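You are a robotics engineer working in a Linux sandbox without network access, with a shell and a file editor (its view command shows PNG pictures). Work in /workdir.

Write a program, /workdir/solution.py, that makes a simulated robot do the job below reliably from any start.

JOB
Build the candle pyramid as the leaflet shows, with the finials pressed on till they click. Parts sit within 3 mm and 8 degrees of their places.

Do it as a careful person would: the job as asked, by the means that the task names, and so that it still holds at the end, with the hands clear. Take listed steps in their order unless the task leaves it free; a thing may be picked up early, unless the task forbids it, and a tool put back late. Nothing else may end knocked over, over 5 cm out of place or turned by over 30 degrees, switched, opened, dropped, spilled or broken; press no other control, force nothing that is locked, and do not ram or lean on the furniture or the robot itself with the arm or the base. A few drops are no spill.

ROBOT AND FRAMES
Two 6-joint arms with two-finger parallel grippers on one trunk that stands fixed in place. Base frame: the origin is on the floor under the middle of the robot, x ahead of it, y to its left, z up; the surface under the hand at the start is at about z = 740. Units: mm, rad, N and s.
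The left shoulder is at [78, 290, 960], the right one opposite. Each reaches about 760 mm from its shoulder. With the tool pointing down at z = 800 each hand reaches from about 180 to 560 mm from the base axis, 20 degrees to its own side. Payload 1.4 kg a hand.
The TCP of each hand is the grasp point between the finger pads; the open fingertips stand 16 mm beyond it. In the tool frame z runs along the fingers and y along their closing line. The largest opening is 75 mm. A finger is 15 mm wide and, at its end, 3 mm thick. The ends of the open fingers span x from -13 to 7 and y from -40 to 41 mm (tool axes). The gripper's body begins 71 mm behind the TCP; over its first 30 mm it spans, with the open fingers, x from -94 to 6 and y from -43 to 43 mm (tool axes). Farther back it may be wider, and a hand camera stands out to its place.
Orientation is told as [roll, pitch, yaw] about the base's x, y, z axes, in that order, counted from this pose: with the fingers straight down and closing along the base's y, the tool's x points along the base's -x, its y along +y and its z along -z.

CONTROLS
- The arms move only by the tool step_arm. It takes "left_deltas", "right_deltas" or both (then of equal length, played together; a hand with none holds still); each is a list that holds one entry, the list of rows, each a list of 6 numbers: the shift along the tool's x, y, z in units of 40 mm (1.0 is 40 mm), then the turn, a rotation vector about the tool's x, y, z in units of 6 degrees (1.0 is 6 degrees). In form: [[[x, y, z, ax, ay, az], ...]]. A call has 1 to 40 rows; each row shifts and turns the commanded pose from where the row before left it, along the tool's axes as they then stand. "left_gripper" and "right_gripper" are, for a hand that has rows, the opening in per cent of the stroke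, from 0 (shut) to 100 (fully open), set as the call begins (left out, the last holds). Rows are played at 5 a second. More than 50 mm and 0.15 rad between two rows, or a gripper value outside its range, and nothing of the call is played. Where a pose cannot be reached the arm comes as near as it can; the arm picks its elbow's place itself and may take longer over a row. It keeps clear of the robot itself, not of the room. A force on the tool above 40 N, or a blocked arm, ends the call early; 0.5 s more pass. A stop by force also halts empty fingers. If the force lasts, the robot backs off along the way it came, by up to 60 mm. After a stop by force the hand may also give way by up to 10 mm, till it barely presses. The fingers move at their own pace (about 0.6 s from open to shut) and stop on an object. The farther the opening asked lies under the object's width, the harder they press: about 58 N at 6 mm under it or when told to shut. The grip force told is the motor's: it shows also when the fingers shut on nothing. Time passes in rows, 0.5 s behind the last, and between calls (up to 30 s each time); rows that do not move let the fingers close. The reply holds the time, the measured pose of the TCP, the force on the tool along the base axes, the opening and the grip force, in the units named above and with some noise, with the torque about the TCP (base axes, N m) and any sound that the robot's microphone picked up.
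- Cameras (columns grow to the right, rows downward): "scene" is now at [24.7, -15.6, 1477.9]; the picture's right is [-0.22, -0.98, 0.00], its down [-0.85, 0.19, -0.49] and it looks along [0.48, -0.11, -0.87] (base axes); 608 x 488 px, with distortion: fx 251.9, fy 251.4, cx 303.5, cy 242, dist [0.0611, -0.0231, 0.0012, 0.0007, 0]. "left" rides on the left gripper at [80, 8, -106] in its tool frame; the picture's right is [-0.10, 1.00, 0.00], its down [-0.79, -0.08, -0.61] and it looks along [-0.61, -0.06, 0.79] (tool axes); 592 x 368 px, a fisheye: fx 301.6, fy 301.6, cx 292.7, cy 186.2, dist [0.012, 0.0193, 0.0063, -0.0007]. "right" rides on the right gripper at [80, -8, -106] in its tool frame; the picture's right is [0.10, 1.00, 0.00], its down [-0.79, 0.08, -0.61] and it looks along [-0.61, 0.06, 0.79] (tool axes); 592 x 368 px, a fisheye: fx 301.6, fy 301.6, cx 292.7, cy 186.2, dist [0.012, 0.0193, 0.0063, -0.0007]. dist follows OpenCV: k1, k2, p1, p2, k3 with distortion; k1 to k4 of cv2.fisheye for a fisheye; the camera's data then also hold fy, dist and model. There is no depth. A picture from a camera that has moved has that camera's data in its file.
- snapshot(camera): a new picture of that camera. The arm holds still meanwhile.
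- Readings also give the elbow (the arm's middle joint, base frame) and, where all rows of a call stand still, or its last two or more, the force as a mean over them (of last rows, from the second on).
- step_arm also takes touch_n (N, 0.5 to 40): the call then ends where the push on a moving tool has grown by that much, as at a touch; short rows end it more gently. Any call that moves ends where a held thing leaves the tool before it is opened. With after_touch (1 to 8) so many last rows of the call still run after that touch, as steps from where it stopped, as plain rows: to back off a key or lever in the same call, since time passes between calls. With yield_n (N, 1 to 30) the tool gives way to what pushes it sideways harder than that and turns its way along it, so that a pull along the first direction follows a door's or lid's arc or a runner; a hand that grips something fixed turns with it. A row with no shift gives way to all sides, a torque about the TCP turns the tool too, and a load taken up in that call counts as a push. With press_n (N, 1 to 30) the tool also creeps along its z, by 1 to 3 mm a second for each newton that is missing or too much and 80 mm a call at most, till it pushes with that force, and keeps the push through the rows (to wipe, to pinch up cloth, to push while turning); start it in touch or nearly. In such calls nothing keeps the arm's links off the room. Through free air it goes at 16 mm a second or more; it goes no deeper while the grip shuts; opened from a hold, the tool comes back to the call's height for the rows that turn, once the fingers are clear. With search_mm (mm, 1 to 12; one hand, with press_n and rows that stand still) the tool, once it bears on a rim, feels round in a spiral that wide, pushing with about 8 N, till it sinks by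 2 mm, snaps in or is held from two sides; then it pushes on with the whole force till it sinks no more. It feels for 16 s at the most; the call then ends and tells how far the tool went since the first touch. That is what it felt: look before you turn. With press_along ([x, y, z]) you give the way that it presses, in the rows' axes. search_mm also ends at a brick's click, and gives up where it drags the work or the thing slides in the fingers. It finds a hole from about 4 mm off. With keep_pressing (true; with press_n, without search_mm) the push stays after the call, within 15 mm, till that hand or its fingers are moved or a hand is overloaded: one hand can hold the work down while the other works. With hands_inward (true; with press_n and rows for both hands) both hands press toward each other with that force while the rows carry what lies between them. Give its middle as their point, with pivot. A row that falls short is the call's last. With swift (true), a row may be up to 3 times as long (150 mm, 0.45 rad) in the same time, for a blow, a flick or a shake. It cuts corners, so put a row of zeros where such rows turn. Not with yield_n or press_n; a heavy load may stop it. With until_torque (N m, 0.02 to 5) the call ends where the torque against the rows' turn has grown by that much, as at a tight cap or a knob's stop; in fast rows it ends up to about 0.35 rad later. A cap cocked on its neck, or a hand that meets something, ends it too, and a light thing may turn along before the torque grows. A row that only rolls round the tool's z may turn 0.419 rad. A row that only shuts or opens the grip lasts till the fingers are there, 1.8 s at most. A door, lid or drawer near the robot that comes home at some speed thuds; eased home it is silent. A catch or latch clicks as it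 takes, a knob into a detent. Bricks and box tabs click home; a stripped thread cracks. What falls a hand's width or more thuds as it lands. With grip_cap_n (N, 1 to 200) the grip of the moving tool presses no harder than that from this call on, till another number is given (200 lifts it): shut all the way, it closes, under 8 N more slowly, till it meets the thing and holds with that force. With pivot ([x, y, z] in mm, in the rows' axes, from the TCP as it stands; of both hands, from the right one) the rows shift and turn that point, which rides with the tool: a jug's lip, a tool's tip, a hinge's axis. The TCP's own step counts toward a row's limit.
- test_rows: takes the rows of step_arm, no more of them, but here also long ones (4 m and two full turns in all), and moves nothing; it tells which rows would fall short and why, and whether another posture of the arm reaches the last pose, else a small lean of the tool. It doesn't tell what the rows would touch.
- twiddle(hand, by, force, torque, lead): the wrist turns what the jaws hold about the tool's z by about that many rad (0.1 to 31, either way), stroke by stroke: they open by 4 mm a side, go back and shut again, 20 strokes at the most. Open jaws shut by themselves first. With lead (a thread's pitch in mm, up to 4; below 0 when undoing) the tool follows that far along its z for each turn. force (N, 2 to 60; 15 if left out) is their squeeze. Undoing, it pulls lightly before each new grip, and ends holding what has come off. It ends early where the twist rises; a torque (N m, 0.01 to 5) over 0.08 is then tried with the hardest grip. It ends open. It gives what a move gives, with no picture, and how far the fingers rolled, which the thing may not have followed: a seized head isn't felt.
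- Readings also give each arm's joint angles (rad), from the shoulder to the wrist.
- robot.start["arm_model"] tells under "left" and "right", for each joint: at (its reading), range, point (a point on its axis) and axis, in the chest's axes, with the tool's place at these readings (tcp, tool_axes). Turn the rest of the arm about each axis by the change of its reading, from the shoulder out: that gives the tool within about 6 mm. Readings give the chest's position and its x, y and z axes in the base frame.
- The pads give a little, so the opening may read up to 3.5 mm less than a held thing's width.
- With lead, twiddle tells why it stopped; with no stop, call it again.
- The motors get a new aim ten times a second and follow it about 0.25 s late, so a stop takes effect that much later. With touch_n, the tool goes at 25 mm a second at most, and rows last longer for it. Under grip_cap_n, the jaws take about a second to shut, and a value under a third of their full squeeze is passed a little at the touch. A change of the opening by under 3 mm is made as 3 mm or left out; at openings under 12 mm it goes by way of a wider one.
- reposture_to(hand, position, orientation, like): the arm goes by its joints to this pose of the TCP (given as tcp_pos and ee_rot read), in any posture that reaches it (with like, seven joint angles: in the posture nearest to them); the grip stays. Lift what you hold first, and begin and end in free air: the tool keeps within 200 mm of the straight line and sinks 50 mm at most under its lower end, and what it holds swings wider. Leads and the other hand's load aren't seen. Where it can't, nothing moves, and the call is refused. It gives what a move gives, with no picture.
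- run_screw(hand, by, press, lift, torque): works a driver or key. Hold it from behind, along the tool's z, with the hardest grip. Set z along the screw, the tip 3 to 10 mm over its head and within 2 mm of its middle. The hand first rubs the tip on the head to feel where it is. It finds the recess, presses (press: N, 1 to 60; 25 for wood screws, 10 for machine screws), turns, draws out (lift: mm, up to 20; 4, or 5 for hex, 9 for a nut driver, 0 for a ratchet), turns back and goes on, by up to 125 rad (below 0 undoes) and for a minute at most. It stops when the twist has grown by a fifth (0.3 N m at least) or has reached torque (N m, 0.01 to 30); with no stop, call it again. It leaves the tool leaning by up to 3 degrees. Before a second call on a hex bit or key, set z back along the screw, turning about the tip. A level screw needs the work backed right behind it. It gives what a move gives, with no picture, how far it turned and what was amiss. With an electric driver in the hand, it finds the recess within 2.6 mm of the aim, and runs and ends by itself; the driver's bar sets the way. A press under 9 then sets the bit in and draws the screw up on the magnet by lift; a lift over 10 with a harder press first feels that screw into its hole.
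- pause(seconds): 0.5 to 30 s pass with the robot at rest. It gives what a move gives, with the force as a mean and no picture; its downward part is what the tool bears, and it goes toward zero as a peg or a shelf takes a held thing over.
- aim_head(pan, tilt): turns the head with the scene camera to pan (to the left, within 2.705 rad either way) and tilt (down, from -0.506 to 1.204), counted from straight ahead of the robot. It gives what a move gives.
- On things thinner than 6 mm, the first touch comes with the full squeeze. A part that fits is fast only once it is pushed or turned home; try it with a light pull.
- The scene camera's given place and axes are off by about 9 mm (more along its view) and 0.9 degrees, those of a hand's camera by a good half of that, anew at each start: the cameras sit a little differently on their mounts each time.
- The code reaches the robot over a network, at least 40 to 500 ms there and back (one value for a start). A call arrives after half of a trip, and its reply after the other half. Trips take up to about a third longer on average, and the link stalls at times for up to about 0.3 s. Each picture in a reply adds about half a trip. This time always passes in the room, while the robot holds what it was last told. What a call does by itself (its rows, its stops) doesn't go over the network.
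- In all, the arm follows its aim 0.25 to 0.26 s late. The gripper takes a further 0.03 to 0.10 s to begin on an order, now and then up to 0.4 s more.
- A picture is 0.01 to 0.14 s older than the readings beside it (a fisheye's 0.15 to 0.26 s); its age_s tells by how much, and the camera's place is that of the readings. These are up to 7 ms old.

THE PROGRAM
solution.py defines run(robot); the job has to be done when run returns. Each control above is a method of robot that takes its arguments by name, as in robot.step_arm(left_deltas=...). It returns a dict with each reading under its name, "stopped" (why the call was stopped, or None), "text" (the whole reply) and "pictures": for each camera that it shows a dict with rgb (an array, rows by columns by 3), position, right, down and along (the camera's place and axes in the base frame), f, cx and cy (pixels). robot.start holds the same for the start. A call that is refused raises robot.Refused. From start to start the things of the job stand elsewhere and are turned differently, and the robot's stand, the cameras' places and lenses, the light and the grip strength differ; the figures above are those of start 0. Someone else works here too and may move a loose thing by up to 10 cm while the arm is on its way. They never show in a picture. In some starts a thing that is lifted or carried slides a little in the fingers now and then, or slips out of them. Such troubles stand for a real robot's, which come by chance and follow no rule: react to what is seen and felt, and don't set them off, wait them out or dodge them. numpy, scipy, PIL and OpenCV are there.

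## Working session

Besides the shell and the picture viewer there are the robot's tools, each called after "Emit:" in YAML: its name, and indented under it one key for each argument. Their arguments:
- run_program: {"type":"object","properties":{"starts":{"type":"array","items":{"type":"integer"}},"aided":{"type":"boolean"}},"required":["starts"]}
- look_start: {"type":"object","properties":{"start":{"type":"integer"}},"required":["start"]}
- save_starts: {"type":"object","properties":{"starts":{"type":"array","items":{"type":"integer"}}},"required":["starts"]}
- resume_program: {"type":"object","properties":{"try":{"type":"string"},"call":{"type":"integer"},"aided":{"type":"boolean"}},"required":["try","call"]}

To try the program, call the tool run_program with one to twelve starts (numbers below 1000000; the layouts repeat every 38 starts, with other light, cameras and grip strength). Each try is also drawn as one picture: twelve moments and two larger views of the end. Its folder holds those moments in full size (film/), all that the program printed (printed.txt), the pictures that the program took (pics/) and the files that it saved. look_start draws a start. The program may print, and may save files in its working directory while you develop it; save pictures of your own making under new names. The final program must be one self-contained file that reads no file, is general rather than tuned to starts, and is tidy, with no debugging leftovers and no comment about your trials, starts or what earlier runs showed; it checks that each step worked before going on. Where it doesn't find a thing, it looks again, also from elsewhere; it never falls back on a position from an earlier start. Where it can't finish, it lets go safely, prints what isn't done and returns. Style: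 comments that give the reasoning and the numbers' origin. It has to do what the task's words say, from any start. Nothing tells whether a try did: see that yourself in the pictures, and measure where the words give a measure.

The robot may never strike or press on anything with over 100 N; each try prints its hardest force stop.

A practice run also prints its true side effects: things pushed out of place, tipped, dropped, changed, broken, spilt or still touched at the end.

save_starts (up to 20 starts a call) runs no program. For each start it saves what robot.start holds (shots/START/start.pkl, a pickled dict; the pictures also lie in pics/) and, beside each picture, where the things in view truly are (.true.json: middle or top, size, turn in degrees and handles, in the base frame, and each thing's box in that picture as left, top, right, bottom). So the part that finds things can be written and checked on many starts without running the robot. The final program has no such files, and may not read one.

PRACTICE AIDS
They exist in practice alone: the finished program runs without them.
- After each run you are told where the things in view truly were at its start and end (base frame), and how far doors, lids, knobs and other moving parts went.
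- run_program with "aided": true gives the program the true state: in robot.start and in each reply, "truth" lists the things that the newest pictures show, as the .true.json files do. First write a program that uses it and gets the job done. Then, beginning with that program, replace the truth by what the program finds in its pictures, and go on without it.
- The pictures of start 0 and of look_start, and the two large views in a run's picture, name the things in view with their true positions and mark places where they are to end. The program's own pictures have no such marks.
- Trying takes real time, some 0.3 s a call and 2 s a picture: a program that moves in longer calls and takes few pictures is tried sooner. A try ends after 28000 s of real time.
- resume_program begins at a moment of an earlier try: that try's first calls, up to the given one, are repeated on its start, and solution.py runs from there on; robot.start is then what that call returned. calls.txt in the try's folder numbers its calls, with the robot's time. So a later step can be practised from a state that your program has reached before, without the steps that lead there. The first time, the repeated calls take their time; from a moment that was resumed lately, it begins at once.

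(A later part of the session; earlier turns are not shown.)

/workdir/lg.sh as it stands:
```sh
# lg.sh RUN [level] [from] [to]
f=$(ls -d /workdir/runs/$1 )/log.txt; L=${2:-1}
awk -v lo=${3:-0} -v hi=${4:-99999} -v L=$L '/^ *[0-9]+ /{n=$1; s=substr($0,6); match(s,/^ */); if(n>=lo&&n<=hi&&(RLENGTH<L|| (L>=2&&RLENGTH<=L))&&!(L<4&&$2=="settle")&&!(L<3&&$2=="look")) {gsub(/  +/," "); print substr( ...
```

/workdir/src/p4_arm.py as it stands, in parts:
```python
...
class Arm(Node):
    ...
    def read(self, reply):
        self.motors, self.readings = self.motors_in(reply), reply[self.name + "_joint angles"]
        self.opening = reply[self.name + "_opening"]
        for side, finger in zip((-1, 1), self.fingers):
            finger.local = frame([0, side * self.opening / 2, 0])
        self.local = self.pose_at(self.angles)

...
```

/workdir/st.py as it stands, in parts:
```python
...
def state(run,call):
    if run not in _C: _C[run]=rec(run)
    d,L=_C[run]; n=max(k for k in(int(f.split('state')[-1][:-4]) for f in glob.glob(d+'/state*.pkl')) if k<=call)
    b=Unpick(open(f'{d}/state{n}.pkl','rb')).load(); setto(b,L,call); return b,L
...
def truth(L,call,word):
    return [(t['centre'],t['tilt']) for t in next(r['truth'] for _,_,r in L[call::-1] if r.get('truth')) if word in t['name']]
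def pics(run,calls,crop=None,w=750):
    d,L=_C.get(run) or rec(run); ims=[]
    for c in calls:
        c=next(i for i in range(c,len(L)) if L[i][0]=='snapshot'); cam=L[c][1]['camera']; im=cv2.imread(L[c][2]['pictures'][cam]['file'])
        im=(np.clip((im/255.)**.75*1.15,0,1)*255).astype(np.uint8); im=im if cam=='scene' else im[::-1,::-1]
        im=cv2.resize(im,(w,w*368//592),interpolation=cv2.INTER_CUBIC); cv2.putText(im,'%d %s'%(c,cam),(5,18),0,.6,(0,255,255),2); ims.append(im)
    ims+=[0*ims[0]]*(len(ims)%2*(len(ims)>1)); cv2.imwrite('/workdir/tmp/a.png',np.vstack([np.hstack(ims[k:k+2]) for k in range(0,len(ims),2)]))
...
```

Emit:
run_program:
  starts: [75,86,84,76,79,98,104,107,100,110,83,90]
  aided: true

```text
start 75: the program ran to its end; ended at 2752 s after 1325 calls; force stops 0; side effects: none; picture: runs/044_start75/film.png
truly, at the start (base frame, mm): pyramid base middle [545.0, 110.0, 755.0], turned -90.0 degrees; maple turntable middle [474.0, -108.0, 753.0], turned -84.0 degrees; cherry crown middle [630.0, -118.0, 752.0], turned 2.0 degrees; fan shaft middle [358.0, -34.0, 825.0], turned -90.0 degrees; vane wheel middle [581.0, 330.0, 763.0], turned -100.0 degrees; maple pillar middle [434.0, 396.0, 822.0], turned -99.0 degrees; turned tree middle [301.0, 389.0, 767.0], turned -90.0 degrees; red candle middle [380.0, 404.0, 780.0], turned -99.0 degrees; maple pillar middle [426.0, 348.0, 822.0], turned -99.0 degrees; turned tree middle [309.0, 97.0, 767.0], turned -7.0 degrees; red candle middle [373.0, 356.0, 780.0], turned -99.0 degrees; maple pillar middle [419.0, 301.0, 822.0], turned -99.0 degrees; turned tree middle [405.0, 149.0, 767.0], turned -61.0 degrees; red candle middle [366.0, 309.0, 780.0], turned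 -99.0 degrees; maple pillar middle [412.0, 253.0, 822.0], turned -99.0 degrees; turned tree middle [307.0, 183.0, 767.0], turned -56.0 degrees
truly, at the end (base frame, mm): pyramid base middle [518.0, 13.0, 755.0], turned -47.0 degrees; maple turntable middle [518.0, 13.0, 776.0], turned -50.0 degrees; cherry crown middle [517.0, 13.0, 883.0], turned 44.0 degrees; fan shaft middle [518.0, 13.0, 851.0], turned -73.0 degrees; vane wheel middle [518.0, 13.0, 941.0], turned -136.0 degrees; maple pillar middle [519.0, 71.0, 818.0], turned -127.0 degrees; maple pillar middle [516.0, -45.0, 818.0], turned -145.0 degrees; turned tree middle [499.0, 36.0, 791.0], turned 8.0 degrees; red candle middle [463.0, 71.0, 796.0], turned -115.0 degrees; red candle middle [460.0, -42.0, 796.0], turned -105.0 degrees; maple pillar middle [459.0, 15.0, 819.0], turned -97.0 degrees; turned tree middle [495.0, -7.0, 791.0], turned -88.0 degrees; red candle middle [573.0, -45.0, 796.0], turned -84.0 degrees; walnut finial middle [459.0, 15.0, 895.0], turned 17.0 degrees; walnut finial middle [516.0, -45.0, 895.0], turned -47.0 degrees; walnut finial middle [519.0, 71.0, 895.0], turned 173.0 degrees
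Trouble: the fingers shut to 18 mm on the finial.
Trouble: the finial lies otherwise than it seemed.
Trouble: the pillar is not where it was seen.
Trouble: the finial lies otherwise than it seemed.

start 86: the program ran to its end; ended at 842 s after 355 calls; force stops 1, the hardest at 40 N; side effects: py tree0 on the floor; picture: runs/044_start86/film.png
truly, at the start (base frame, mm): pyramid base middle [445.0, 10.0, 755.0], turned -90.0 degrees; maple turntable middle [366.0, -200.0, 753.0], turned -82.0 degrees; cherry crown middle [518.0, -202.0, 752.0], turned -105.0 degrees; fan shaft middle [258.0, -134.0, 825.0], turned -90.0 degrees; vane wheel middle [480.0, 217.0, 763.0], turned -175.0 degrees; maple pillar middle [312.0, 277.0, 822.0], turned -90.0 degrees; turned tree middle [203.0, 185.0, 767.0], turned -162.0 degrees; red candle middle [258.0, 277.0, 780.0], turned -90.0 degrees; maple pillar middle [312.0, 229.0, 822.0], turned -90.0 degrees; turned tree middle [201.0, -294.0, 767.0], turned 13.0 degrees; red candle middle [258.0, 229.0, 780.0], turned -90.0 degrees; maple pillar middle [312.0, 181.0, 822.0], turned -90.0 degrees; turned tree middle [320.0, 10.0, 767.0], turned -176.0 degrees; red candle middle [258.0, 181.0, 780.0], turned -90.0 degrees; maple pillar middle [312.0, 133.0, 822.0], turned -90.0 degrees; turned tree middle [299.0, -118.0, 767.0], turned -137.0 degrees
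truly, at the end (base frame, mm): pyramid base middle [445.0, 10.0, 755.0], turned -90.0 degrees; maple turntable middle [445.0, 10.0, 776.0], turned -91.0 degrees; cherry crown middle [518.0, -202.0, 752.0], turned -105.0 degrees; fan shaft middle [258.0, -134.0, 825.0], turned -90.0 degrees; vane wheel middle [480.0, 217.0, 763.0], turned -175.0 degrees; maple pillar middle [312.0, 277.0, 822.0], turned -90.0 degrees; red candle middle [258.0, 277.0, 780.0], turned -90.0 degrees; maple pillar middle [312.0, 229.0, 822.0], turned -90.0 degrees; turned tree middle [445.0, 39.0, 791.0], turned -157.0 degrees; red candle middle [258.0, 229.0, 780.0], turned -90.0 degrees; maple pillar middle [312.0, 181.0, 822.0], turned -90.0 degrees; turned tree middle [475.0, 9.0, 791.0], turned -137.0 degrees; red candle middle [258.0, 181.0, 780.0], turned -90.0 degrees; maple pillar middle [312.0, 133.0, 822.0], turned -90.0 degrees; turned tree middle [444.0, -20.0, 791.0], turned -175.0 degrees; red candle middle [258.0, 133.0, 780.0], turned -90.0 degrees
Trouble: the left arm stopped: stopped in row 1 (left hand): the force on the tool passed its limit at 40 N (the readings are from after the stop); the commanded pose is now the measured one.
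Trouble: the fingers shut to 0 mm on the tree.
Trouble: the fingers shut to 0 mm on the tree.
Trouble: no part for this step can be got at.
Trouble: no part for this step can be got at.
Trouble: no part for this step can be got at.
Trouble: no part for this step can be got at.
Trouble: no part for this step can be got at.
Trouble: no part for this step can be got at.

start 84: the program ran to its end; ended at 2842 s after 1365 calls; force stops 0; side effects: none; picture: runs/044_start84/film.png
truly, at the start (base frame, mm): pyramid base middle [545.0, 10.0, 755.0], turned -90.0 degrees; maple turntable middle [481.0, -190.0, 753.0], turned -85.0 degrees; cherry crown middle [634.0, -235.0, 752.0], turned -109.0 degrees; fan shaft middle [358.0, -134.0, 825.0], turned -90.0 degrees; vane wheel middle [622.0, 227.0, 763.0], turned -95.0 degrees; maple pillar middle [408.0, 320.0, 822.0], turned -93.0 degrees; turned tree middle [307.0, -22.0, 767.0], turned 74.0 degrees; red candle middle [354.0, 323.0, 780.0], turned -93.0 degrees; maple pillar middle [405.0, 272.0, 822.0], turned -93.0 degrees; turned tree middle [417.0, -101.0, 767.0], turned 111.0 degrees; red candle middle [352.0, 275.0, 780.0], turned -93.0 degrees; maple pillar middle [403.0, 224.0, 822.0], turned -93.0 degrees; turned tree middle [321.0, -89.0, 767.0], turned -30.0 degrees; red candle middle [349.0, 227.0, 780.0], turned -93.0 degrees; maple pillar middle [401.0, 176.0, 822.0], turned -93.0 degrees; turned tree middle [371.0, -307.0, 767.0], turned -177.0 degrees
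truly, at the end (base frame, mm): pyramid base middle [520.0, -75.0, 755.0], turned -63.0 degrees; maple turntable middle [520.0, -75.0, 776.0], turned -67.0 degrees; cherry crown middle [519.0, -75.0, 882.0], turned -63.0 degrees; vane wheel middle [520.0, -76.0, 941.0], turned -132.0 degrees; maple pillar middle [465.0, -57.0, 818.0], turned -141.0 degrees; turned tree middle [531.0, -103.0, 791.0], turned 2.0 degrees; maple pillar middle [502.0, -130.0, 818.0], turned -136.0 degrees; turned tree middle [508.0, -48.0, 791.0], turned 163.0 degrees; red candle middle [449.0, -111.0, 796.0], turned -84.0 degrees; maple pillar middle [538.0, -20.0, 818.0], turned -118.0 degrees; turned tree middle [492.0, -87.0, 791.0], turned 49.0 degrees; red candle middle [484.0, -4.0, 796.0], turned -75.0 degrees; maple pillar middle [575.0, -93.0, 818.0], turned -144.0 degrees; red candle middle [556.0, -146.0, 796.0], turned -81.0 degrees; walnut finial middle [465.0, -57.0, 895.0], turned -49.0 degrees; walnut finial middle [538.0, -20.0, 895.0], turned 131.0 degrees
Trouble: the fingers shut to 17 mm on the finial.
Trouble: the finial lies otherwise than it seemed.
Trouble: the right arm stopped: a row fell short.
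Trouble: the finial is not where it was seen.

start 76: the program ran to its end; ended at 2342 s after 1154 calls; force stops 0; side effects: none; picture: runs/044_start76/film.png
truly, at the start (base frame, mm): pyramid base middle [585.0, -48.0, 755.0], turned -88.0 degrees; maple turntable middle [421.0, -306.0, 753.0], turned -14.0 degrees; cherry crown middle [585.0, -240.0, 752.0], turned -90.0 degrees; fan shaft middle [358.0, -184.0, 825.0], turned -90.0 degrees; vane wheel middle [608.0, 164.0, 763.0], turned -79.0 degrees; maple pillar middle [387.0, 222.0, 822.0], turned -85.0 degrees; turned tree middle [413.0, 6.0, 767.0], turned -91.0 degrees; red candle middle [334.0, 217.0, 780.0], turned -85.0 degrees; maple pillar middle [392.0, 174.0, 822.0], turned -85.0 degrees; turned tree middle [462.0, 83.0, 767.0], turned -58.0 degrees; red candle middle [338.0, 169.0, 780.0], turned -85.0 degrees; maple pillar middle [396.0, 126.0, 822.0], turned -85.0 degrees; turned tree middle [314.0, -151.0, 767.0], turned 135.0 degrees; red candle middle [342.0, 121.0, 780.0], turned -85.0 degrees; maple pillar middle [400.0, 78.0, 822.0], turned -85.0 degrees; turned tree middle [473.0, -200.0, 767.0], turned 84.0 degrees
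truly, at the end (base frame, mm): pyramid base middle [531.0, -59.0, 755.0], turned -53.0 degrees; maple turntable middle [531.0, -59.0, 776.0], turned 36.0 degrees; cherry crown middle [531.0, -59.0, 883.0], turned -54.0 degrees; fan shaft middle [530.0, -59.0, 851.0], turned -94.0 degrees; vane wheel middle [530.0, -59.0, 941.0], turned -158.0 degrees; maple pillar middle [473.0, -50.0, 819.0], turned -118.0 degrees; turned tree middle [548.0, -83.0, 791.0], turned -154.0 degrees; red candle middle [467.0, -106.0, 796.0], turned -139.0 degrees; maple pillar middle [522.0, -117.0, 818.0], turned -110.0 degrees; turned tree middle [506.0, -77.0, 791.0], turned 33.0 degrees; red candle middle [484.0, 5.0, 796.0], turned -59.0 degrees; maple pillar middle [539.0, -2.0, 818.0], turned -110.0 degrees; turned tree middle [513.0, -35.0, 791.0], turned 110.0 degrees; red candle middle [580.0, -123.0, 796.0], turned -77.0 degrees; maple pillar middle [588.0, -68.0, 819.0], turned -109.0 degrees; turned tree middle [555.0, -41.0, 791.0], turned 96.0 degrees
Trouble: the left arm stopped: stopped in row 7 (left hand): the held thing left the tool; the commanded pose is now the measured one.
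Trouble: the vane wheel has left the fingers.
Trouble: the left arm stopped: stopped in row 9 (left hand): the held thing left the tool; the commanded pose is now the measured one.
Trouble: the vane wheel has left the fingers.

start 79: the program ran to its end; ended at 2212 s after 1171 calls; force stops 0; side effects: none; picture: runs/044_start79/film.png
truly, at the start (base frame, mm): pyramid base middle [445.0, -40.0, 755.0], turned -90.0 degrees; maple turntable middle [343.0, -306.0, 753.0], turned -110.0 degrees; cherry crown middle [548.0, -244.0, 752.0], turned -93.0 degrees; fan shaft middle [258.0, -184.0, 825.0], turned -90.0 degrees; vane wheel middle [501.0, 185.0, 763.0], turned -86.0 degrees; maple pillar middle [295.0, 264.0, 822.0], turned -74.0 degrees; turned tree middle [312.0, -92.0, 767.0], turned 34.0 degrees; red candle middle [243.0, 249.0, 780.0], turned -74.0 degrees; maple pillar middle [309.0, 218.0, 822.0], turned -74.0 degrees; turned tree middle [308.0, 14.0, 767.0], turned -172.0 degrees; red candle middle [257.0, 203.0, 780.0], turned -74.0 degrees; maple pillar middle [322.0, 172.0, 822.0], turned -74.0 degrees; turned tree middle [201.0, -186.0, 767.0], turned 134.0 degrees; red candle middle [270.0, 157.0, 780.0], turned -74.0 degrees; maple pillar middle [335.0, 125.0, 822.0], turned -74.0 degrees; turned tree middle [387.0, -208.0, 767.0], turned 112.0 degrees
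truly, at the end (base frame, mm): pyramid base middle [440.0, -47.0, 755.0], turned -64.0 degrees; maple turntable middle [440.0, -47.0, 776.0], turned -62.0 degrees; cherry crown middle [440.0, -47.0, 883.0], turned -64.0 degrees; fan shaft middle [440.0, -47.0, 851.0], turned -59.0 degrees; vane wheel middle [440.0, -47.0, 941.0], turned -114.0 degrees; maple pillar middle [384.0, -29.0, 819.0], turned -78.0 degrees; red candle middle [369.0, -82.0, 796.0], turned -157.0 degrees; maple pillar middle [421.0, -102.0, 818.0], turned -95.0 degrees; turned tree middle [426.0, -21.0, 791.0], turned -166.0 degrees; red candle middle [405.0, 25.0, 796.0], turned 179.0 degrees; maple pillar middle [458.0, 8.0, 818.0], turned -74.0 degrees; turned tree middle [414.0, -62.0, 791.0], turned -7.0 degrees; red candle middle [475.0, -119.0, 796.0], turned -76.0 degrees; maple pillar middle [495.0, -66.0, 819.0], turned -107.0 degrees; walnut finial middle [421.0, -102.0, 895.0], turned -178.0 degrees; walnut finial middle [384.0, -29.0, 895.0], turned -172.0 degrees

start 98: the program ran to its end; ended at 2358 s after 1229 calls; force stops 0; side effects: none; picture: runs/044_start98/film.png
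truly, at the start (base frame, mm): pyramid base middle [453.0, 124.0, 755.0], turned -90.0 degrees; maple turntable middle [296.0, -126.0, 753.0], turned -100.0 degrees; cherry crown middle [494.0, -108.0, 752.0], turned 73.0 degrees; fan shaft middle [258.0, -34.0, 825.0], turned -90.0 degrees; vane wheel middle [461.0, 331.0, 763.0], turned -88.0 degrees; maple pillar middle [312.0, 377.0, 822.0], turned -90.0 degrees; turned tree middle [310.0, 124.0, 767.0], turned -87.0 degrees; red candle middle [258.0, 377.0, 780.0], turned -90.0 degrees; maple pillar middle [312.0, 329.0, 822.0], turned -90.0 degrees; turned tree middle [208.0, 7.0, 767.0], turned -120.0 degrees; red candle middle [258.0, 329.0, 780.0], turned -90.0 degrees; maple pillar middle [312.0, 281.0, 822.0], turned -90.0 degrees; turned tree middle [310.0, -209.0, 767.0], turned 64.0 degrees; red candle middle [258.0, 281.0, 780.0], turned -90.0 degrees; maple pillar middle [312.0, 233.0, 822.0], turned -90.0 degrees; turned tree middle [220.0, 90.0, 767.0], turned -8.0 degrees
truly, at the end (base frame, mm): pyramid base middle [452.0, 125.0, 755.0], turned -90.0 degrees; maple turntable middle [451.0, 125.0, 776.0], turned -1.0 degrees; cherry crown middle [451.0, 124.0, 883.0], turned 90.0 degrees; vane wheel middle [452.0, 125.0, 941.0], turned -115.0 degrees; maple pillar middle [411.0, 165.0, 818.0], turned -122.0 degrees; red candle middle [372.0, 124.0, 796.0], turned 160.0 degrees; maple pillar middle [411.0, 83.0, 818.0], turned -133.0 degrees; red candle middle [452.0, 44.0, 796.0], turned -130.0 degrees; turned tree middle [421.0, 125.0, 791.0], turned -128.0 degrees; red candle middle [452.0, 205.0, 796.0], turned 19.0 degrees; walnut finial middle [411.0, 165.0, 895.0], turned -166.0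 degrees; walnut finial middle [493.0, 166.0, 895.0], turned 33.0 degrees; walnut finial middle [411.0, 83.0, 895.0], turned -96.0 degrees; felt dauber middle [260.0, 478.0, 767.0], turned -90.0 degrees; cherry jam plug middle [305.0, -500.0, 762.0], turned -90.0 degrees; turned lid middle [258.0, 555.0, 756.0], turned -90.0 degrees
Trouble: the finial is not where it was seen.
Trouble: the right arm stopped: stopped in row 6 (right hand): the held thing left the tool; the commanded pose is now the measured one.
Trouble: the finial has left the fingers.

start 104: the program ran to its end; ended at 2312 s after 1146 calls; force stops 0; side effects: none; picture: runs/044_start104/film.png
truly, at the start (base frame, mm): pyramid base middle [534.0, -49.0, 755.0], turned -85.0 degrees; maple turntable middle [392.0, -274.0, 753.0], turned -85.0 degrees; cherry crown middle [571.0, -268.0, 752.0], turned 56.0 degrees; fan shaft middle [308.0, -184.0, 825.0], turned -90.0 degrees; vane wheel middle [524.0, 169.0, 763.0], turned -81.0 degrees; maple pillar middle [362.0, 227.0, 822.0], turned -90.0 degrees; turned tree middle [257.0, 109.0, 767.0], turned 63.0 degrees; red candle middle [308.0, 227.0, 780.0], turned -90.0 degrees; maple pillar middle [362.0, 179.0, 822.0], turned -90.0 degrees; turned tree middle [363.0, 34.0, 749.0], turned 117.0 degrees; red candle middle [308.0, 179.0, 780.0], turned -90.0 degrees; maple pillar middle [362.0, 131.0, 822.0], turned -90.0 degrees; turned tree middle [427.0, 33.0, 749.0], turned 129.0 degrees; red candle middle [308.0, 131.0, 780.0], turned -90.0 degrees; maple pillar middle [362.0, 83.0, 822.0], turned -90.0 degrees; turned tree middle [271.0, -5.0, 767.0], turned -175.0 degrees
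truly, at the end (base frame, mm): pyramid base middle [516.0, -62.0, 755.0], turned -49.0 degrees; maple turntable middle [515.0, -62.0, 776.0], turned -56.0 degrees; cherry crown middle [515.0, -62.0, 883.0], turned 42.0 degrees; fan shaft middle [516.0, -62.0, 851.0], turned -111.0 degrees; vane wheel middle [516.0, -62.0, 941.0], turned -69.0 degrees; maple pillar middle [457.0, -59.0, 818.0], turned -126.0 degrees; turned tree middle [540.0, -46.0, 791.0], turned 17.0 degrees; red candle middle [576.0, -10.0, 796.0], turned -100.0 degrees; maple pillar middle [512.0, -121.0, 819.0], turned -127.0 degrees; turned tree middle [491.0, -79.0, 791.0], turned 83.0 degrees; red candle middle [456.0, -115.0, 796.0], turned -109.0 degrees; maple pillar middle [519.0, -5.0, 819.0], turned -106.0 degrees; turned tree middle [499.0, -38.0, 791.0], turned 127.0 degrees; red candle middle [463.0, -3.0, 796.0], turned -60.0 degrees; maple pillar middle [573.0, -66.0, 818.0], turned -112.0 degrees; turned tree middle [532.0, -87.0, 791.0], turned 20.0 degrees
Trouble: the tree lies otherwise than it seemed.

start 107: the program ran to its end; ended at 2562 s after 1077 calls; force stops 0; side effects: none; picture: runs/044_start107/film.png
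truly, at the start (base frame, mm): pyramid base middle [596.0, -109.0, 755.0], turned -90.0 degrees; maple turntable middle [475.0, -335.0, 753.0], turned -91.0 degrees; cherry crown middle [684.0, -319.0, 752.0], turned 116.0 degrees; fan shaft middle [408.0, -234.0, 825.0], turned -90.0 degrees; vane wheel middle [612.0, 110.0, 763.0], turned -95.0 degrees; maple pillar middle [454.0, 220.0, 822.0], turned -91.0 degrees; turned tree middle [354.0, -236.0, 767.0], turned 91.0 degrees; red candle middle [400.0, 222.0, 780.0], turned -91.0 degrees; maple pillar middle [452.0, 172.0, 822.0], turned -91.0 degrees; turned tree middle [370.0, -282.0, 767.0], turned 179.0 degrees; red candle middle [398.0, 174.0, 780.0], turned -91.0 degrees; maple pillar middle [451.0, 124.0, 822.0], turned -91.0 degrees; turned tree middle [471.0, -98.0, 767.0], turned -144.0 degrees; red candle middle [397.0, 126.0, 780.0], turned -91.0 degrees; maple pillar middle [450.0, 76.0, 822.0], turned -91.0 degrees; turned tree middle [558.0, -290.0, 767.0], turned -88.0 degrees
truly, at the end (base frame, mm): pyramid base middle [573.0, -101.0, 755.0], turned -128.0 degrees; maple turntable middle [573.0, -100.0, 776.0], turned -40.0 degrees; cherry crown middle [573.0, -100.0, 883.0], turned 143.0 degrees; fan shaft middle [573.0, -101.0, 851.0], turned -77.0 degrees; vane wheel middle [573.0, -101.0, 941.0], turned -78.0 degrees; maple pillar middle [566.0, -43.0, 818.0], turned -117.0 degrees; turned tree middle [554.0, -124.0, 791.0], turned 142.0 degrees; red candle middle [510.0, -52.0, 796.0], turned -117.0 degrees; maple pillar middle [515.0, -108.0, 819.0], turned -116.0 degrees; turned tree middle [592.0, -78.0, 791.0], turned 159.0 degrees; red candle middle [525.0, -164.0, 796.0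], turned -96.0 degrees; maple pillar middle [581.0, -158.0, 818.0], turned -122.0 degrees; turned tree middle [550.0, -81.0, 791.0], turned -172.0 degrees; red candle middle [623.0, -37.0, 796.0], turned -132.0 degrees; maple pillar middle [631.0, -93.0, 819.0], turned -118.0 degrees; turned tree middle [596.0, -120.0, 791.0], turned -104.0 degrees

start 100: the program ran to its end; ended at 2392 s after 1205 calls; force stops 0; side effects: none; picture: runs/044_start100/film.png
truly, at the start (base frame, mm): pyramid base middle [595.0, 110.0, 755.0], turned -90.0 degrees; maple turntable middle [491.0, -161.0, 753.0], turned 22.0 degrees; cherry crown middle [651.0, -127.0, 752.0], turned -17.0 degrees; fan shaft middle [415.0, -15.0, 825.0], turned -88.0 degrees; vane wheel middle [629.0, 317.0, 763.0], turned -91.0 degrees; maple pillar middle [491.0, 424.0, 822.0], turned -92.0 degrees; turned tree middle [365.0, 96.0, 767.0], turned -156.0 degrees; red candle middle [437.0, 426.0, 780.0], turned -92.0 degrees; maple pillar middle [490.0, 376.0, 822.0], turned -92.0 degrees; turned tree middle [356.0, 335.0, 767.0], turned -146.0 degrees; red candle middle [436.0, 378.0, 780.0], turned -92.0 degrees; maple pillar middle [488.0, 328.0, 822.0], turned -92.0 degrees; turned tree middle [355.0, 190.0, 767.0], turned -52.0 degrees; red candle middle [434.0, 330.0, 780.0], turned -92.0 degrees; maple pillar middle [487.0, 280.0, 822.0], turned -92.0 degrees; turned tree middle [539.0, -73.0, 767.0], turned -79.0 degrees
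truly, at the end (base frame, mm): pyramid base middle [581.0, 101.0, 755.0], turned -56.0 degrees; maple turntable middle [581.0, 101.0, 776.0], turned 35.0 degrees; cherry crown middle [581.0, 100.0, 883.0], turned 34.0 degrees; vane wheel middle [580.0, 101.0, 941.0], turned -105.0 degrees; maple pillar middle [524.0, 111.0, 818.0], turned -128.0 degrees; turned tree middle [556.0, 84.0, 791.0], turned -138.0 degrees; maple pillar middle [570.0, 44.0, 818.0], turned -128.0 degrees; red candle middle [515.0, 56.0, 796.0], turned -107.0 degrees; maple pillar middle [592.0, 158.0, 818.0], turned -117.0 degrees; turned tree middle [563.0, 125.0, 791.0], turned -66.0 degrees; red candle middle [536.0, 167.0, 796.0], turned -118.0 degrees; red candle middle [626.0, 35.0, 796.0], turned -87.0 degrees; walnut finial middle [524.0, 111.0, 895.0], turned 41.0 degrees; walnut finial middle [592.0, 158.0, 895.0], turned 113.0 degrees; walnut finial middle [570.0, 44.0, 895.0], turned -146.0 degrees; felt dauber middle [410.0, 478.0, 767.0], turned -90.0 degrees

start 110: the program ran to its end; ended at 2476 s after 1127 calls; force stops 0; side effects: none; picture: runs/044_start110/film.png
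truly, at the start (base frame, mm): pyramid base middle [472.0, -2.0, 755.0], turned 175.0 degrees; maple turntable middle [361.0, -298.0, 753.0], turned -179.0 degrees; cherry crown middle [505.0, -210.0, 752.0], turned -90.0 degrees; fan shaft middle [258.0, -134.0, 825.0], turned -90.0 degrees; vane wheel middle [455.0, 238.0, 763.0], turned -86.0 degrees; maple pillar middle [303.0, 296.0, 822.0], turned -87.0 degrees; turned tree middle [296.0, 79.0, 767.0], turned -134.0 degrees; red candle middle [249.0, 293.0, 780.0], turned -87.0 degrees; maple pillar middle [305.0, 248.0, 822.0], turned -87.0 degrees; turned tree middle [324.0, 28.0, 767.0], turned 40.0 degrees; red candle middle [251.0, 245.0, 780.0], turned -87.0 degrees; maple pillar middle [308.0, 200.0, 822.0], turned -87.0 degrees; turned tree middle [316.0, -224.0, 767.0], turned 98.0 degrees; red candle middle [254.0, 197.0, 780.0], turned -87.0 degrees; maple pillar middle [310.0, 152.0, 822.0], turned -87.0 degrees; turned tree middle [222.0, -89.0, 767.0], turned -176.0 degrees
truly, at the end (base frame, mm): pyramid base middle [457.0, 0.0, 755.0], turned 150.0 degrees; maple turntable middle [457.0, 0.0, 776.0], turned -118.0 degrees; cherry crown middle [457.0, 0.0, 883.0], turned -30.0 degrees; fan shaft middle [457.0, 0.0, 851.0], turned -72.0 degrees; vane wheel middle [457.0, 0.0, 941.0], turned -119.0 degrees; maple pillar middle [401.0, -15.0, 819.0], turned -106.0 degrees; turned tree middle [442.0, -26.0, 791.0], turned -124.0 degrees; red candle middle [388.0, 40.0, 796.0], turned -147.0 degrees; maple pillar middle [441.0, 56.0, 818.0], turned -97.0 degrees; red candle middle [418.0, -69.0, 796.0], turned -135.0 degrees; maple pillar middle [472.0, -55.0, 818.0], turned -122.0 degrees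; red candle middle [497.0, 70.0, 796.0], turned -7.0 degrees; turned tree middle [430.0, 15.0, 791.0], turned -105.0 degrees; walnut finial middle [441.0, 56.0, 895.0], turned 177.0 degrees; walnut finial middle [472.0, -55.0, 895.0], turned -114.0 degrees; walnut finial middle [401.0, -15.0, 895.0], turned -116.0 degrees
Trouble: the finial is not where it was expected.

start 83: the program ran to its end; ended at 3424 s after 1556 calls; force stops 0; side effects: none; picture: runs/044_start83/film.png
truly, at the start (base frame, mm): pyramid base middle [631.0, -42.0, 755.0], turned -86.0 degrees; maple turntable middle [488.0, -278.0, 753.0], turned -93.0 degrees; cherry crown middle [648.0, -273.0, 752.0], turned -96.0 degrees; fan shaft middle [408.0, -184.0, 825.0], turned -90.0 degrees; vane wheel middle [633.0, 165.0, 763.0], turned -91.0 degrees; maple pillar middle [481.0, 249.0, 822.0], turned -98.0 degrees; turned tree middle [352.0, -63.0, 767.0], turned 162.0 degrees; red candle middle [427.0, 257.0, 780.0], turned -98.0 degrees; maple pillar middle [474.0, 201.0, 822.0], turned -98.0 degrees; turned tree middle [374.0, -150.0, 767.0], turned 19.0 degrees; red candle middle [420.0, 209.0, 780.0], turned -98.0 degrees; maple pillar middle [467.0, 154.0, 822.0], turned -98.0 degrees; turned tree middle [501.0, -199.0, 767.0], turned 84.0 degrees; red candle middle [413.0, 162.0, 780.0], turned -98.0 degrees; maple pillar middle [460.0, 106.0, 822.0], turned -98.0 degrees; turned tree middle [500.0, -11.0, 767.0], turned 85.0 degrees
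truly, at the end (base frame, mm): pyramid base middle [589.0, -30.0, 755.0], turned -46.0 degrees; maple turntable middle [590.0, -30.0, 776.0], turned -46.0 degrees; cherry crown middle [589.0, -30.0, 883.0], turned -46.0 degrees; fan shaft middle [590.0, -30.0, 851.0], turned -64.0 degrees; vane wheel middle [590.0, -30.0, 941.0], turned -76.0 degrees; maple pillar middle [590.0, 28.0, 818.0], turned -115.0 degrees; red candle middle [533.0, -86.0, 796.0], turned -66.0 degrees; maple pillar middle [531.0, -30.0, 818.0], turned -124.0 degrees; turned tree middle [569.0, -9.0, 791.0], turned -41.0 degrees; red candle middle [534.0, 27.0, 796.0], turned -105.0 degrees; maple pillar middle [589.0, -88.0, 818.0], turned -159.0 degrees; red candle middle [646.0, -87.0, 796.0], turned -83.0 degrees; turned tree middle [568.0, -51.0, 791.0], turned 61.0 degrees; red candle middle [647.0, 25.0, 796.0], turned -135.0 degrees; walnut finial middle [589.0, -88.0, 895.0], turned 167.0 degrees; walnut finial middle [531.0, -30.0, 895.0], turned -134.0 degrees
Trouble: the tree lies otherwise than it seemed.
Trouble: the tree is not where it was seen.

start 90: the program ran to its end; ended at 2298 s after 1228 calls; force stops 0; side effects: none; picture: runs/044_start90/film.png
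truly, at the start (base frame, mm): pyramid base middle [486.0, 48.0, 755.0], turned -91.0 degrees; maple turntable middle [350.0, -187.0, 753.0], turned 106.0 degrees; cherry crown middle [515.0, -167.0, 752.0], turned 86.0 degrees; fan shaft middle [299.0, -69.0, 825.0], turned -93.0 degrees; vane wheel middle [486.0, 264.0, 763.0], turned -95.0 degrees; maple pillar middle [348.0, 328.0, 822.0], turned -90.0 degrees; turned tree middle [371.0, 390.0, 767.0], turned 77.0 degrees; red candle middle [294.0, 329.0, 780.0], turned -90.0 degrees; maple pillar middle [348.0, 280.0, 822.0], turned -90.0 degrees; turned tree middle [205.0, 217.0, 767.0], turned 124.0 degrees; red candle middle [294.0, 281.0, 780.0], turned -90.0 degrees; maple pillar middle [347.0, 232.0, 822.0], turned -90.0 degrees; turned tree middle [344.0, 69.0, 767.0], turned -164.0 degrees; red candle middle [293.0, 233.0, 780.0], turned -90.0 degrees; maple pillar middle [347.0, 184.0, 822.0], turned -90.0 degrees; turned tree middle [202.0, 14.0, 767.0], turned -29.0 degrees
truly, at the end (base frame, mm): pyramid base middle [475.0, 47.0, 755.0], turned -87.0 degrees; maple turntable middle [475.0, 47.0, 776.0], turned 91.0 degrees; cherry crown middle [475.0, 47.0, 883.0], turned 93.0 degrees; fan shaft middle [474.0, 47.0, 851.0], turned -69.0 degrees; vane wheel middle [474.0, 47.0, 941.0], turned -112.0 degrees; maple pillar middle [431.0, 86.0, 819.0], turned -138.0 degrees; red candle middle [471.0, 127.0, 796.0], turned 165.0 degrees; maple pillar middle [436.0, 4.0, 818.0], turned -123.0 degrees; red candle middle [395.0, 43.0, 796.0], turned -137.0 degrees; red candle middle [480.0, -32.0, 796.0], turned -96.0 degrees; turned tree middle [445.0, 46.0, 791.0], turned 100.0 degrees; walnut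 finial middle [431.0, 86.0, 895.0], turned -127.0 degrees; walnut finial middle [436.0, 4.0, 895.0], turned 165.0 degrees; walnut finial middle [513.0, 90.0, 895.0], turned -157.0 degrees; cherry jam plug middle [305.0, -550.0, 762.0], turned -90.0 degrees; felt dauber middle [260.0, 428.0, 767.0], turned -90.0 degrees
```

```bash
cd /workdir; bash lg.sh 044_start86 5 170 300 | cut -c1-190 | head -70; grep -h "SPIN\|  spin" runs/044_start*/log.txt | tr '\n' ';'
```

```text
 170 opening 19.20 21 [-5.91 0.65 31.92]
 172 look 25 lo86 cr71 tr64 arm [-1.3 0.6 -0.5]
 172 deliver SEAT [436.54 43.5 791.47] 6.22 [ 0.22 -0.13 -0.97]
 174 settle 0 [ 0.08 0.46 -1.52] [-0.19 0.15 -0.13]
 175 settle 0 [0.35 0.13 1. ] [-0.62 0.16 0.08]
 175 observer [136.94 237.19 58.22] 0.33 873 12
 178 look 26 lo78 va86 ba73 tu66 tr74 | lo71 cr63 ba58 tu56 tr47 arm [-2. 0.1 0.4]
 185 settle 7 [-0.14 -0.19 2.1 ] [-0.14 0.72 -0.18]
 187 settle 1 [ 0.07 -0.35 0.13] [ 0.35 0.25 -0.14]
 189 look 27 lo78 va85 ba69 tu64 tr73 | lo74 cr65 ba58 tu54 tr54 arm [ 0.2 0.2 -0.1]
 189 miss [ 0.03 -0.26] h 6.32 [ 0.39 0.82 -0. ]
 190 dipped [-0.32 -0.39 -2.46]
 192 look 28 lo77 va83 ba70 tu63 tr66 | lo71 cr64 ba60 tu53 tr34 arm [-0. 0. -0.1]
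 192 seen [-0.97 -0. -2.39]
 197 look 29 lo79 va85 ba72 tu66 tr68 | lo72 cr65 ba59 tu54 tr40 arm [ 0.2 -0.4 0.2]
 197 RESULT [-0.46 -0.17 -0.92] 0.86
 197 fallen tr71 tr73 tr56
 198 pin left [-0.4 -0.03 -0.04 1.9 -0.04 0.15] None
 199 CHECKPOINT tree t=431 cpu=83 mem=343
 199 FETCH tree for [406.93 13.32 765.22] cost 12.13
 199 pick [192.89 188.84 767.21] tilt 0 left 7.50 [ 0.08 0.02 -1. ]
 201 pin right [ 0.14 0.73 -0.64 0.02 0.13 0.05] None
 203 settle 0 [ 0.55 0.02 -1.03] [ 0.22 0.43 -0.25]
 205 look 30 wi79 lo88 arm [ 3.1 1.9 -0.2]
 206 settle 1 [-0.86 -0.34 -0.12] [ 0.01 -0.79 0.72]
 208 look 31 arm [0. 0. 0.]
 209 settle 1 [0.61 0.26 0.55] [0.28 0.13 0.08]
 209 at grasp [-0.61 -0.26 -0.55]
 210 HEARD None stopped in row 1 (left hand): the force on the tool passed its limit at 40 N (the readings are from after the stop); the commanded pos
 210 TROUBLE the left arm stopped: stopped in row 1 (left hand): the force on the tool passed its limit at 40 N (the readings are from after the stop)
 212 pin left [-5.33 0.37 0.01 -0.7 -1.01 0.02] None
 213 FETCH tree for [406.99 13.48 764.94] cost 14.94
 213 pick [192.89 188.84 767.21] tilt 0 left 7.59 [ 0.08 -0.01 -1. ]
 214 HEARD thud, thud, thud None
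 214 settle 0 [ 1.22 -0.72 1.01] [-0.15 -0.17 -0.28]
 216 look 32 wi86 lo79 arm [3.1 0.7 0. ]
 217 settle 1 [-0.27 0.16 -0.27] [-0.29 -0.93 0.46]
 219 look 33 arm [0. 0. 0.]
 222 settle 3 [ 0.36 -0.35 1.29] [ 0.63 0.4 -0.06]
 222 at grasp [-0.36 0.35 -1.29]
 223 opening 0.00 13 [ 2.98 -0.8 49.99]
 224 TROUBLE the fingers shut to 0 mm on the tree
 226 FETCH tree for [406.99 13.48 764.94] cost 18.82
 226 pick [192.89 188.84 767.21] tilt 0 left 7.50 [ 0.08 0.02 -1. ]
 227 settle 0 [-1.48 1.29 -0.91] [-0.25 -0.11 -0.22]
 229 look 34 wi77 lo88 arm [ 2.4 2.2 -0. ]
 230 settle 1 [-0.94 1.2 -0.74] [-0.04 -0. 0.32]
 232 look 35 arm [0. 0. 0.]
 233 settle 1 [-0.02 0.42 0.21] [0.25 0.29 0.2 ]
 233 at grasp [ 0.02 -0.42 -0.21]
 234 opening 0.00 13 [ 3.68 0.16 51.19]
 235 TROUBLE the fingers shut to 0 mm on the tree
 239 pin left [ 0.13 -0.09 0.1 0.12 -0.06 0.05] None
 275 gone tree [192.89 188.84 767.21] 0.20
 275 spin 0.15 [ 0 -3 -5 -6]
 275 fallen tr91 tr89 tr88
 275 find tree 0.12/0.00@[407, 14, 792] 0.00/0.00@[438, 43, 792]
 275 find tree 0.69/0.00@[436, -19, 795] 0.68/0.00@[436, 46, 798]
 275 FETCH tree for [406.97 13.92 764.99] cost inf
 275 TROUBLE no part for this step can be got at
 275 FETCH tree for [406.97 13.92 764.99] cost inf
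 275 TROUBLE no part for this step can be got at
 275 FETCH tree for [406.97 13.92 764.99] cost inf
 275 TROUBLE no part for this step can be got at
<run_path>.Trouble: too many tries have failed
 267 SPIN -1.21; 320   spin 0.23 [ 0 -1 -3 -3]; 359   spin -0.26 [ 0 -1 -4 -4]; 398   spin 0.08 [ 0 -1 -2 -3]; 390 SPIN 4.74; 406 SPIN 1.54; 329 SPIN 2.68; 278 SPIN -1.09; 388 SPIN -6.97; 406 SPIN -4.00; 422 SPIN 4.17; 554   spin 0.08 [ 0 -5 -6 -7]; 608   spin 89.96 [4 2 2 2]; 320 SPIN 5.17; 339 SPIN -8.89; 355 SPIN 0.57;1079   spin 0.06 [ 0 -3 -3 -3];1113   spin -179.73 [ 0  0 -2 -2]; 228   spin 0.21 [  0  -4  -6 -62]; 292 SPIN 3.67; 308 SPIN -1.94; 376   spin -0.07 [  0  -4  -6 -72]; 389   spin -0.07 [   0   -6   -6 -100]; 398   spin -0.04 [  0  -5  -5 -97]; 408   spin -0.08 [   0    0   -5 -107]; 422   spin -0.02 [  0  -5  -7 -76]; 435   spin -0.06 [  0  -6  -7 -99]; 442   spin -0.04 [   0   -3   -4 -108]; 452   spin -0.05 [   0   -6   -6 -100]; 622   spin 0.96 [ 0 -3 -4 -6]; 726 SPIN 7.50; 748 SPIN 0.82; 389 SPIN 3.97; 407 SPIN 4.82; 425 SPIN 4.80; 482   spin 0.08 [ 0 -3 -4 -4]; 512   spin -89.92 [5 5 5 5]; 600   spin -0.08 [ 0 -1 -1 -2];1073   spin -0.22 [ 0 -1 -2 -2]; 275   spin 0.15 [ 0 -3 -5 -6]; 314   spin -0.13 [ 0 -6 -7 -7]; 355   spin 0.05 [ 0 -3 -5 -5]; 259   spin -0.02 [  0  -5  -6 -84]; 318 SPIN -3.73; 335 SPIN 2.02; 225   spin 0.00 [  0  -6  -6 -60]; 282 SPIN 1.53; 798   spin -89.76 [1 0 0 0]; 917   spin -90.26 [11 11 10  9];
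```

View /workdir/runs/044_start86/film.png

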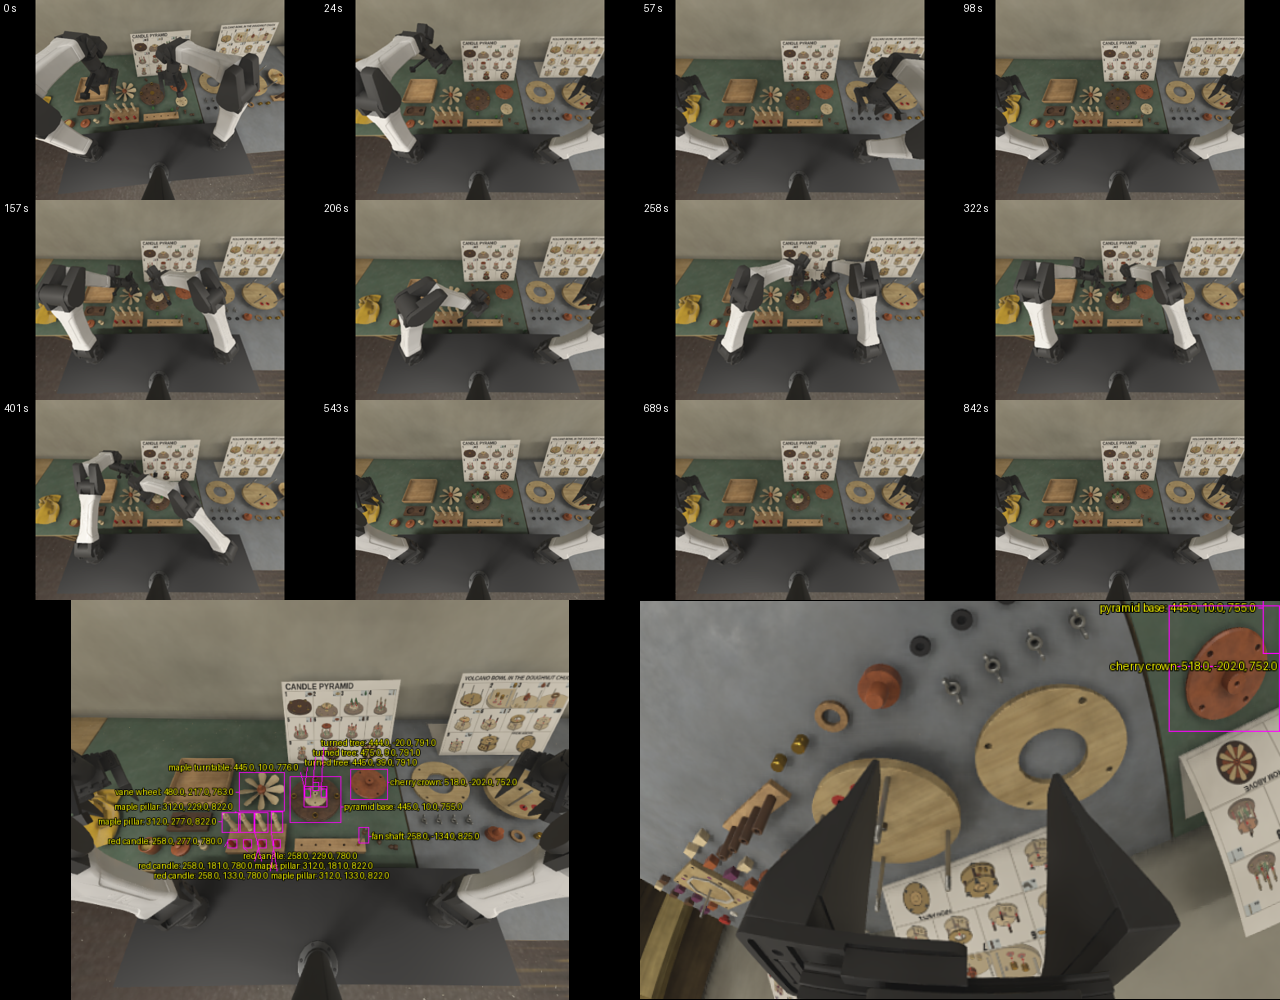

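```bash
cd /workdir && cat > tmp/x1.py <<'E'
exec(open('/workdir/st.py').read())
run='044_start86'; b,L=state(run,205)
for c in range(202,217):
    R=L[c][2]
    print(c,L[c][0],R.get('left_tcp_pos'),R.get('left_ee_rot'),R.get('left_wrist_force'),R.get('left_opening'),R.get('left_finger_force'),[t for t in truth(L,c,'tree') if t[0][0]<300] if R.get('truth') else '')
pics(run,[205,208,216,219])
E
python tmp/x1.py
```

```text
202 step_arm [290.0, 493.9, 994.0] [0.004, -0.19, 0.703] [2.7, -1.2, -0.1] 74.5 0.1 [([203.0, 185.0, 767.0], 0)]
203 step_arm [198.6, 179.7, 899.2] [-0.021, -0.08, 0.242] [0.8, -3.0, 0.2] 24.1 0.0 [([203.0, 185.0, 767.0], 0)]
204 step_arm [198.5, 182.1, 838.5] [-0.018, -0.085, 0.258] [-0.6, -1.2, -0.4] 24.1 0.1 [([203.0, 185.0, 767.0], 0)]
205 snapshot None None None None None [([203.0, 185.0, 767.0], 0)]
206 step_arm [202.8, 179.3, 838.3] [-0.033, -0.1, 0.262] [0.9, -3.0, -0.2] 24.1 0.0 [([203.0, 185.0, 767.0], 0)]
207 step_arm [201.9, 178.7, 790.7] [-0.032, -0.09, 0.252] [-2.0, -1.1, 0.8] 24.1 0.0 [([203.0, 185.0, 767.0], 0)]
208 snapshot None None None None None [([203.0, 185.0, 767.0], 0)]
209 step_arm [200.4, 179.3, 789.3] [-0.025, -0.084, 0.25] [0.4, -1.8, -1.5] 24.1 0.0 [([203.0, 185.0, 767.0], 0)]
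210 step_arm [202.8, 176.1, 794.1] [-0.038, -0.089, 0.248] [-1.7, 1.4, 1.2] 11.5 53.1 [([206.0, 182.0, 768.0], 0)]
211 step_arm [209.4, 173.1, 894.8] [-0.052, -0.099, 0.252] [1.5, -1.0, 0.6] 11.5 53.9 [([212.0, 178.0, 868.0], 1)]
212 reposture_to [208.9, 172.2, 894.6] [-0.052, -0.1, 0.246] [1.3, -1.0, -1.1] 11.5 53.9 [([212.0, 178.0, 868.0], 1)]
213 step_arm [289.2, 493.0, 992.9] [-0.002, -0.188, 0.707] [0.9, -2.1, -2.3] 11.5 54.3 [([290.0, 490.0, 967.0], 4)]
214 step_arm [196.8, 180.5, 917.3] [-0.028, -0.096, -0.106] [-2.1, -0.5, -0.8] 24.5 0.1 [([-60.0, 465.0, 9.0], 101)]
215 step_arm [195.0, 181.2, 838.9] [-0.024, -0.089, -0.101] [-1.5, -1.5, 0.3] 24.5 0.1 [([-60.0, 465.0, 9.0], 101)]
216 snapshot None None None None None [([-60.0, 465.0, 9.0], 101)]
```

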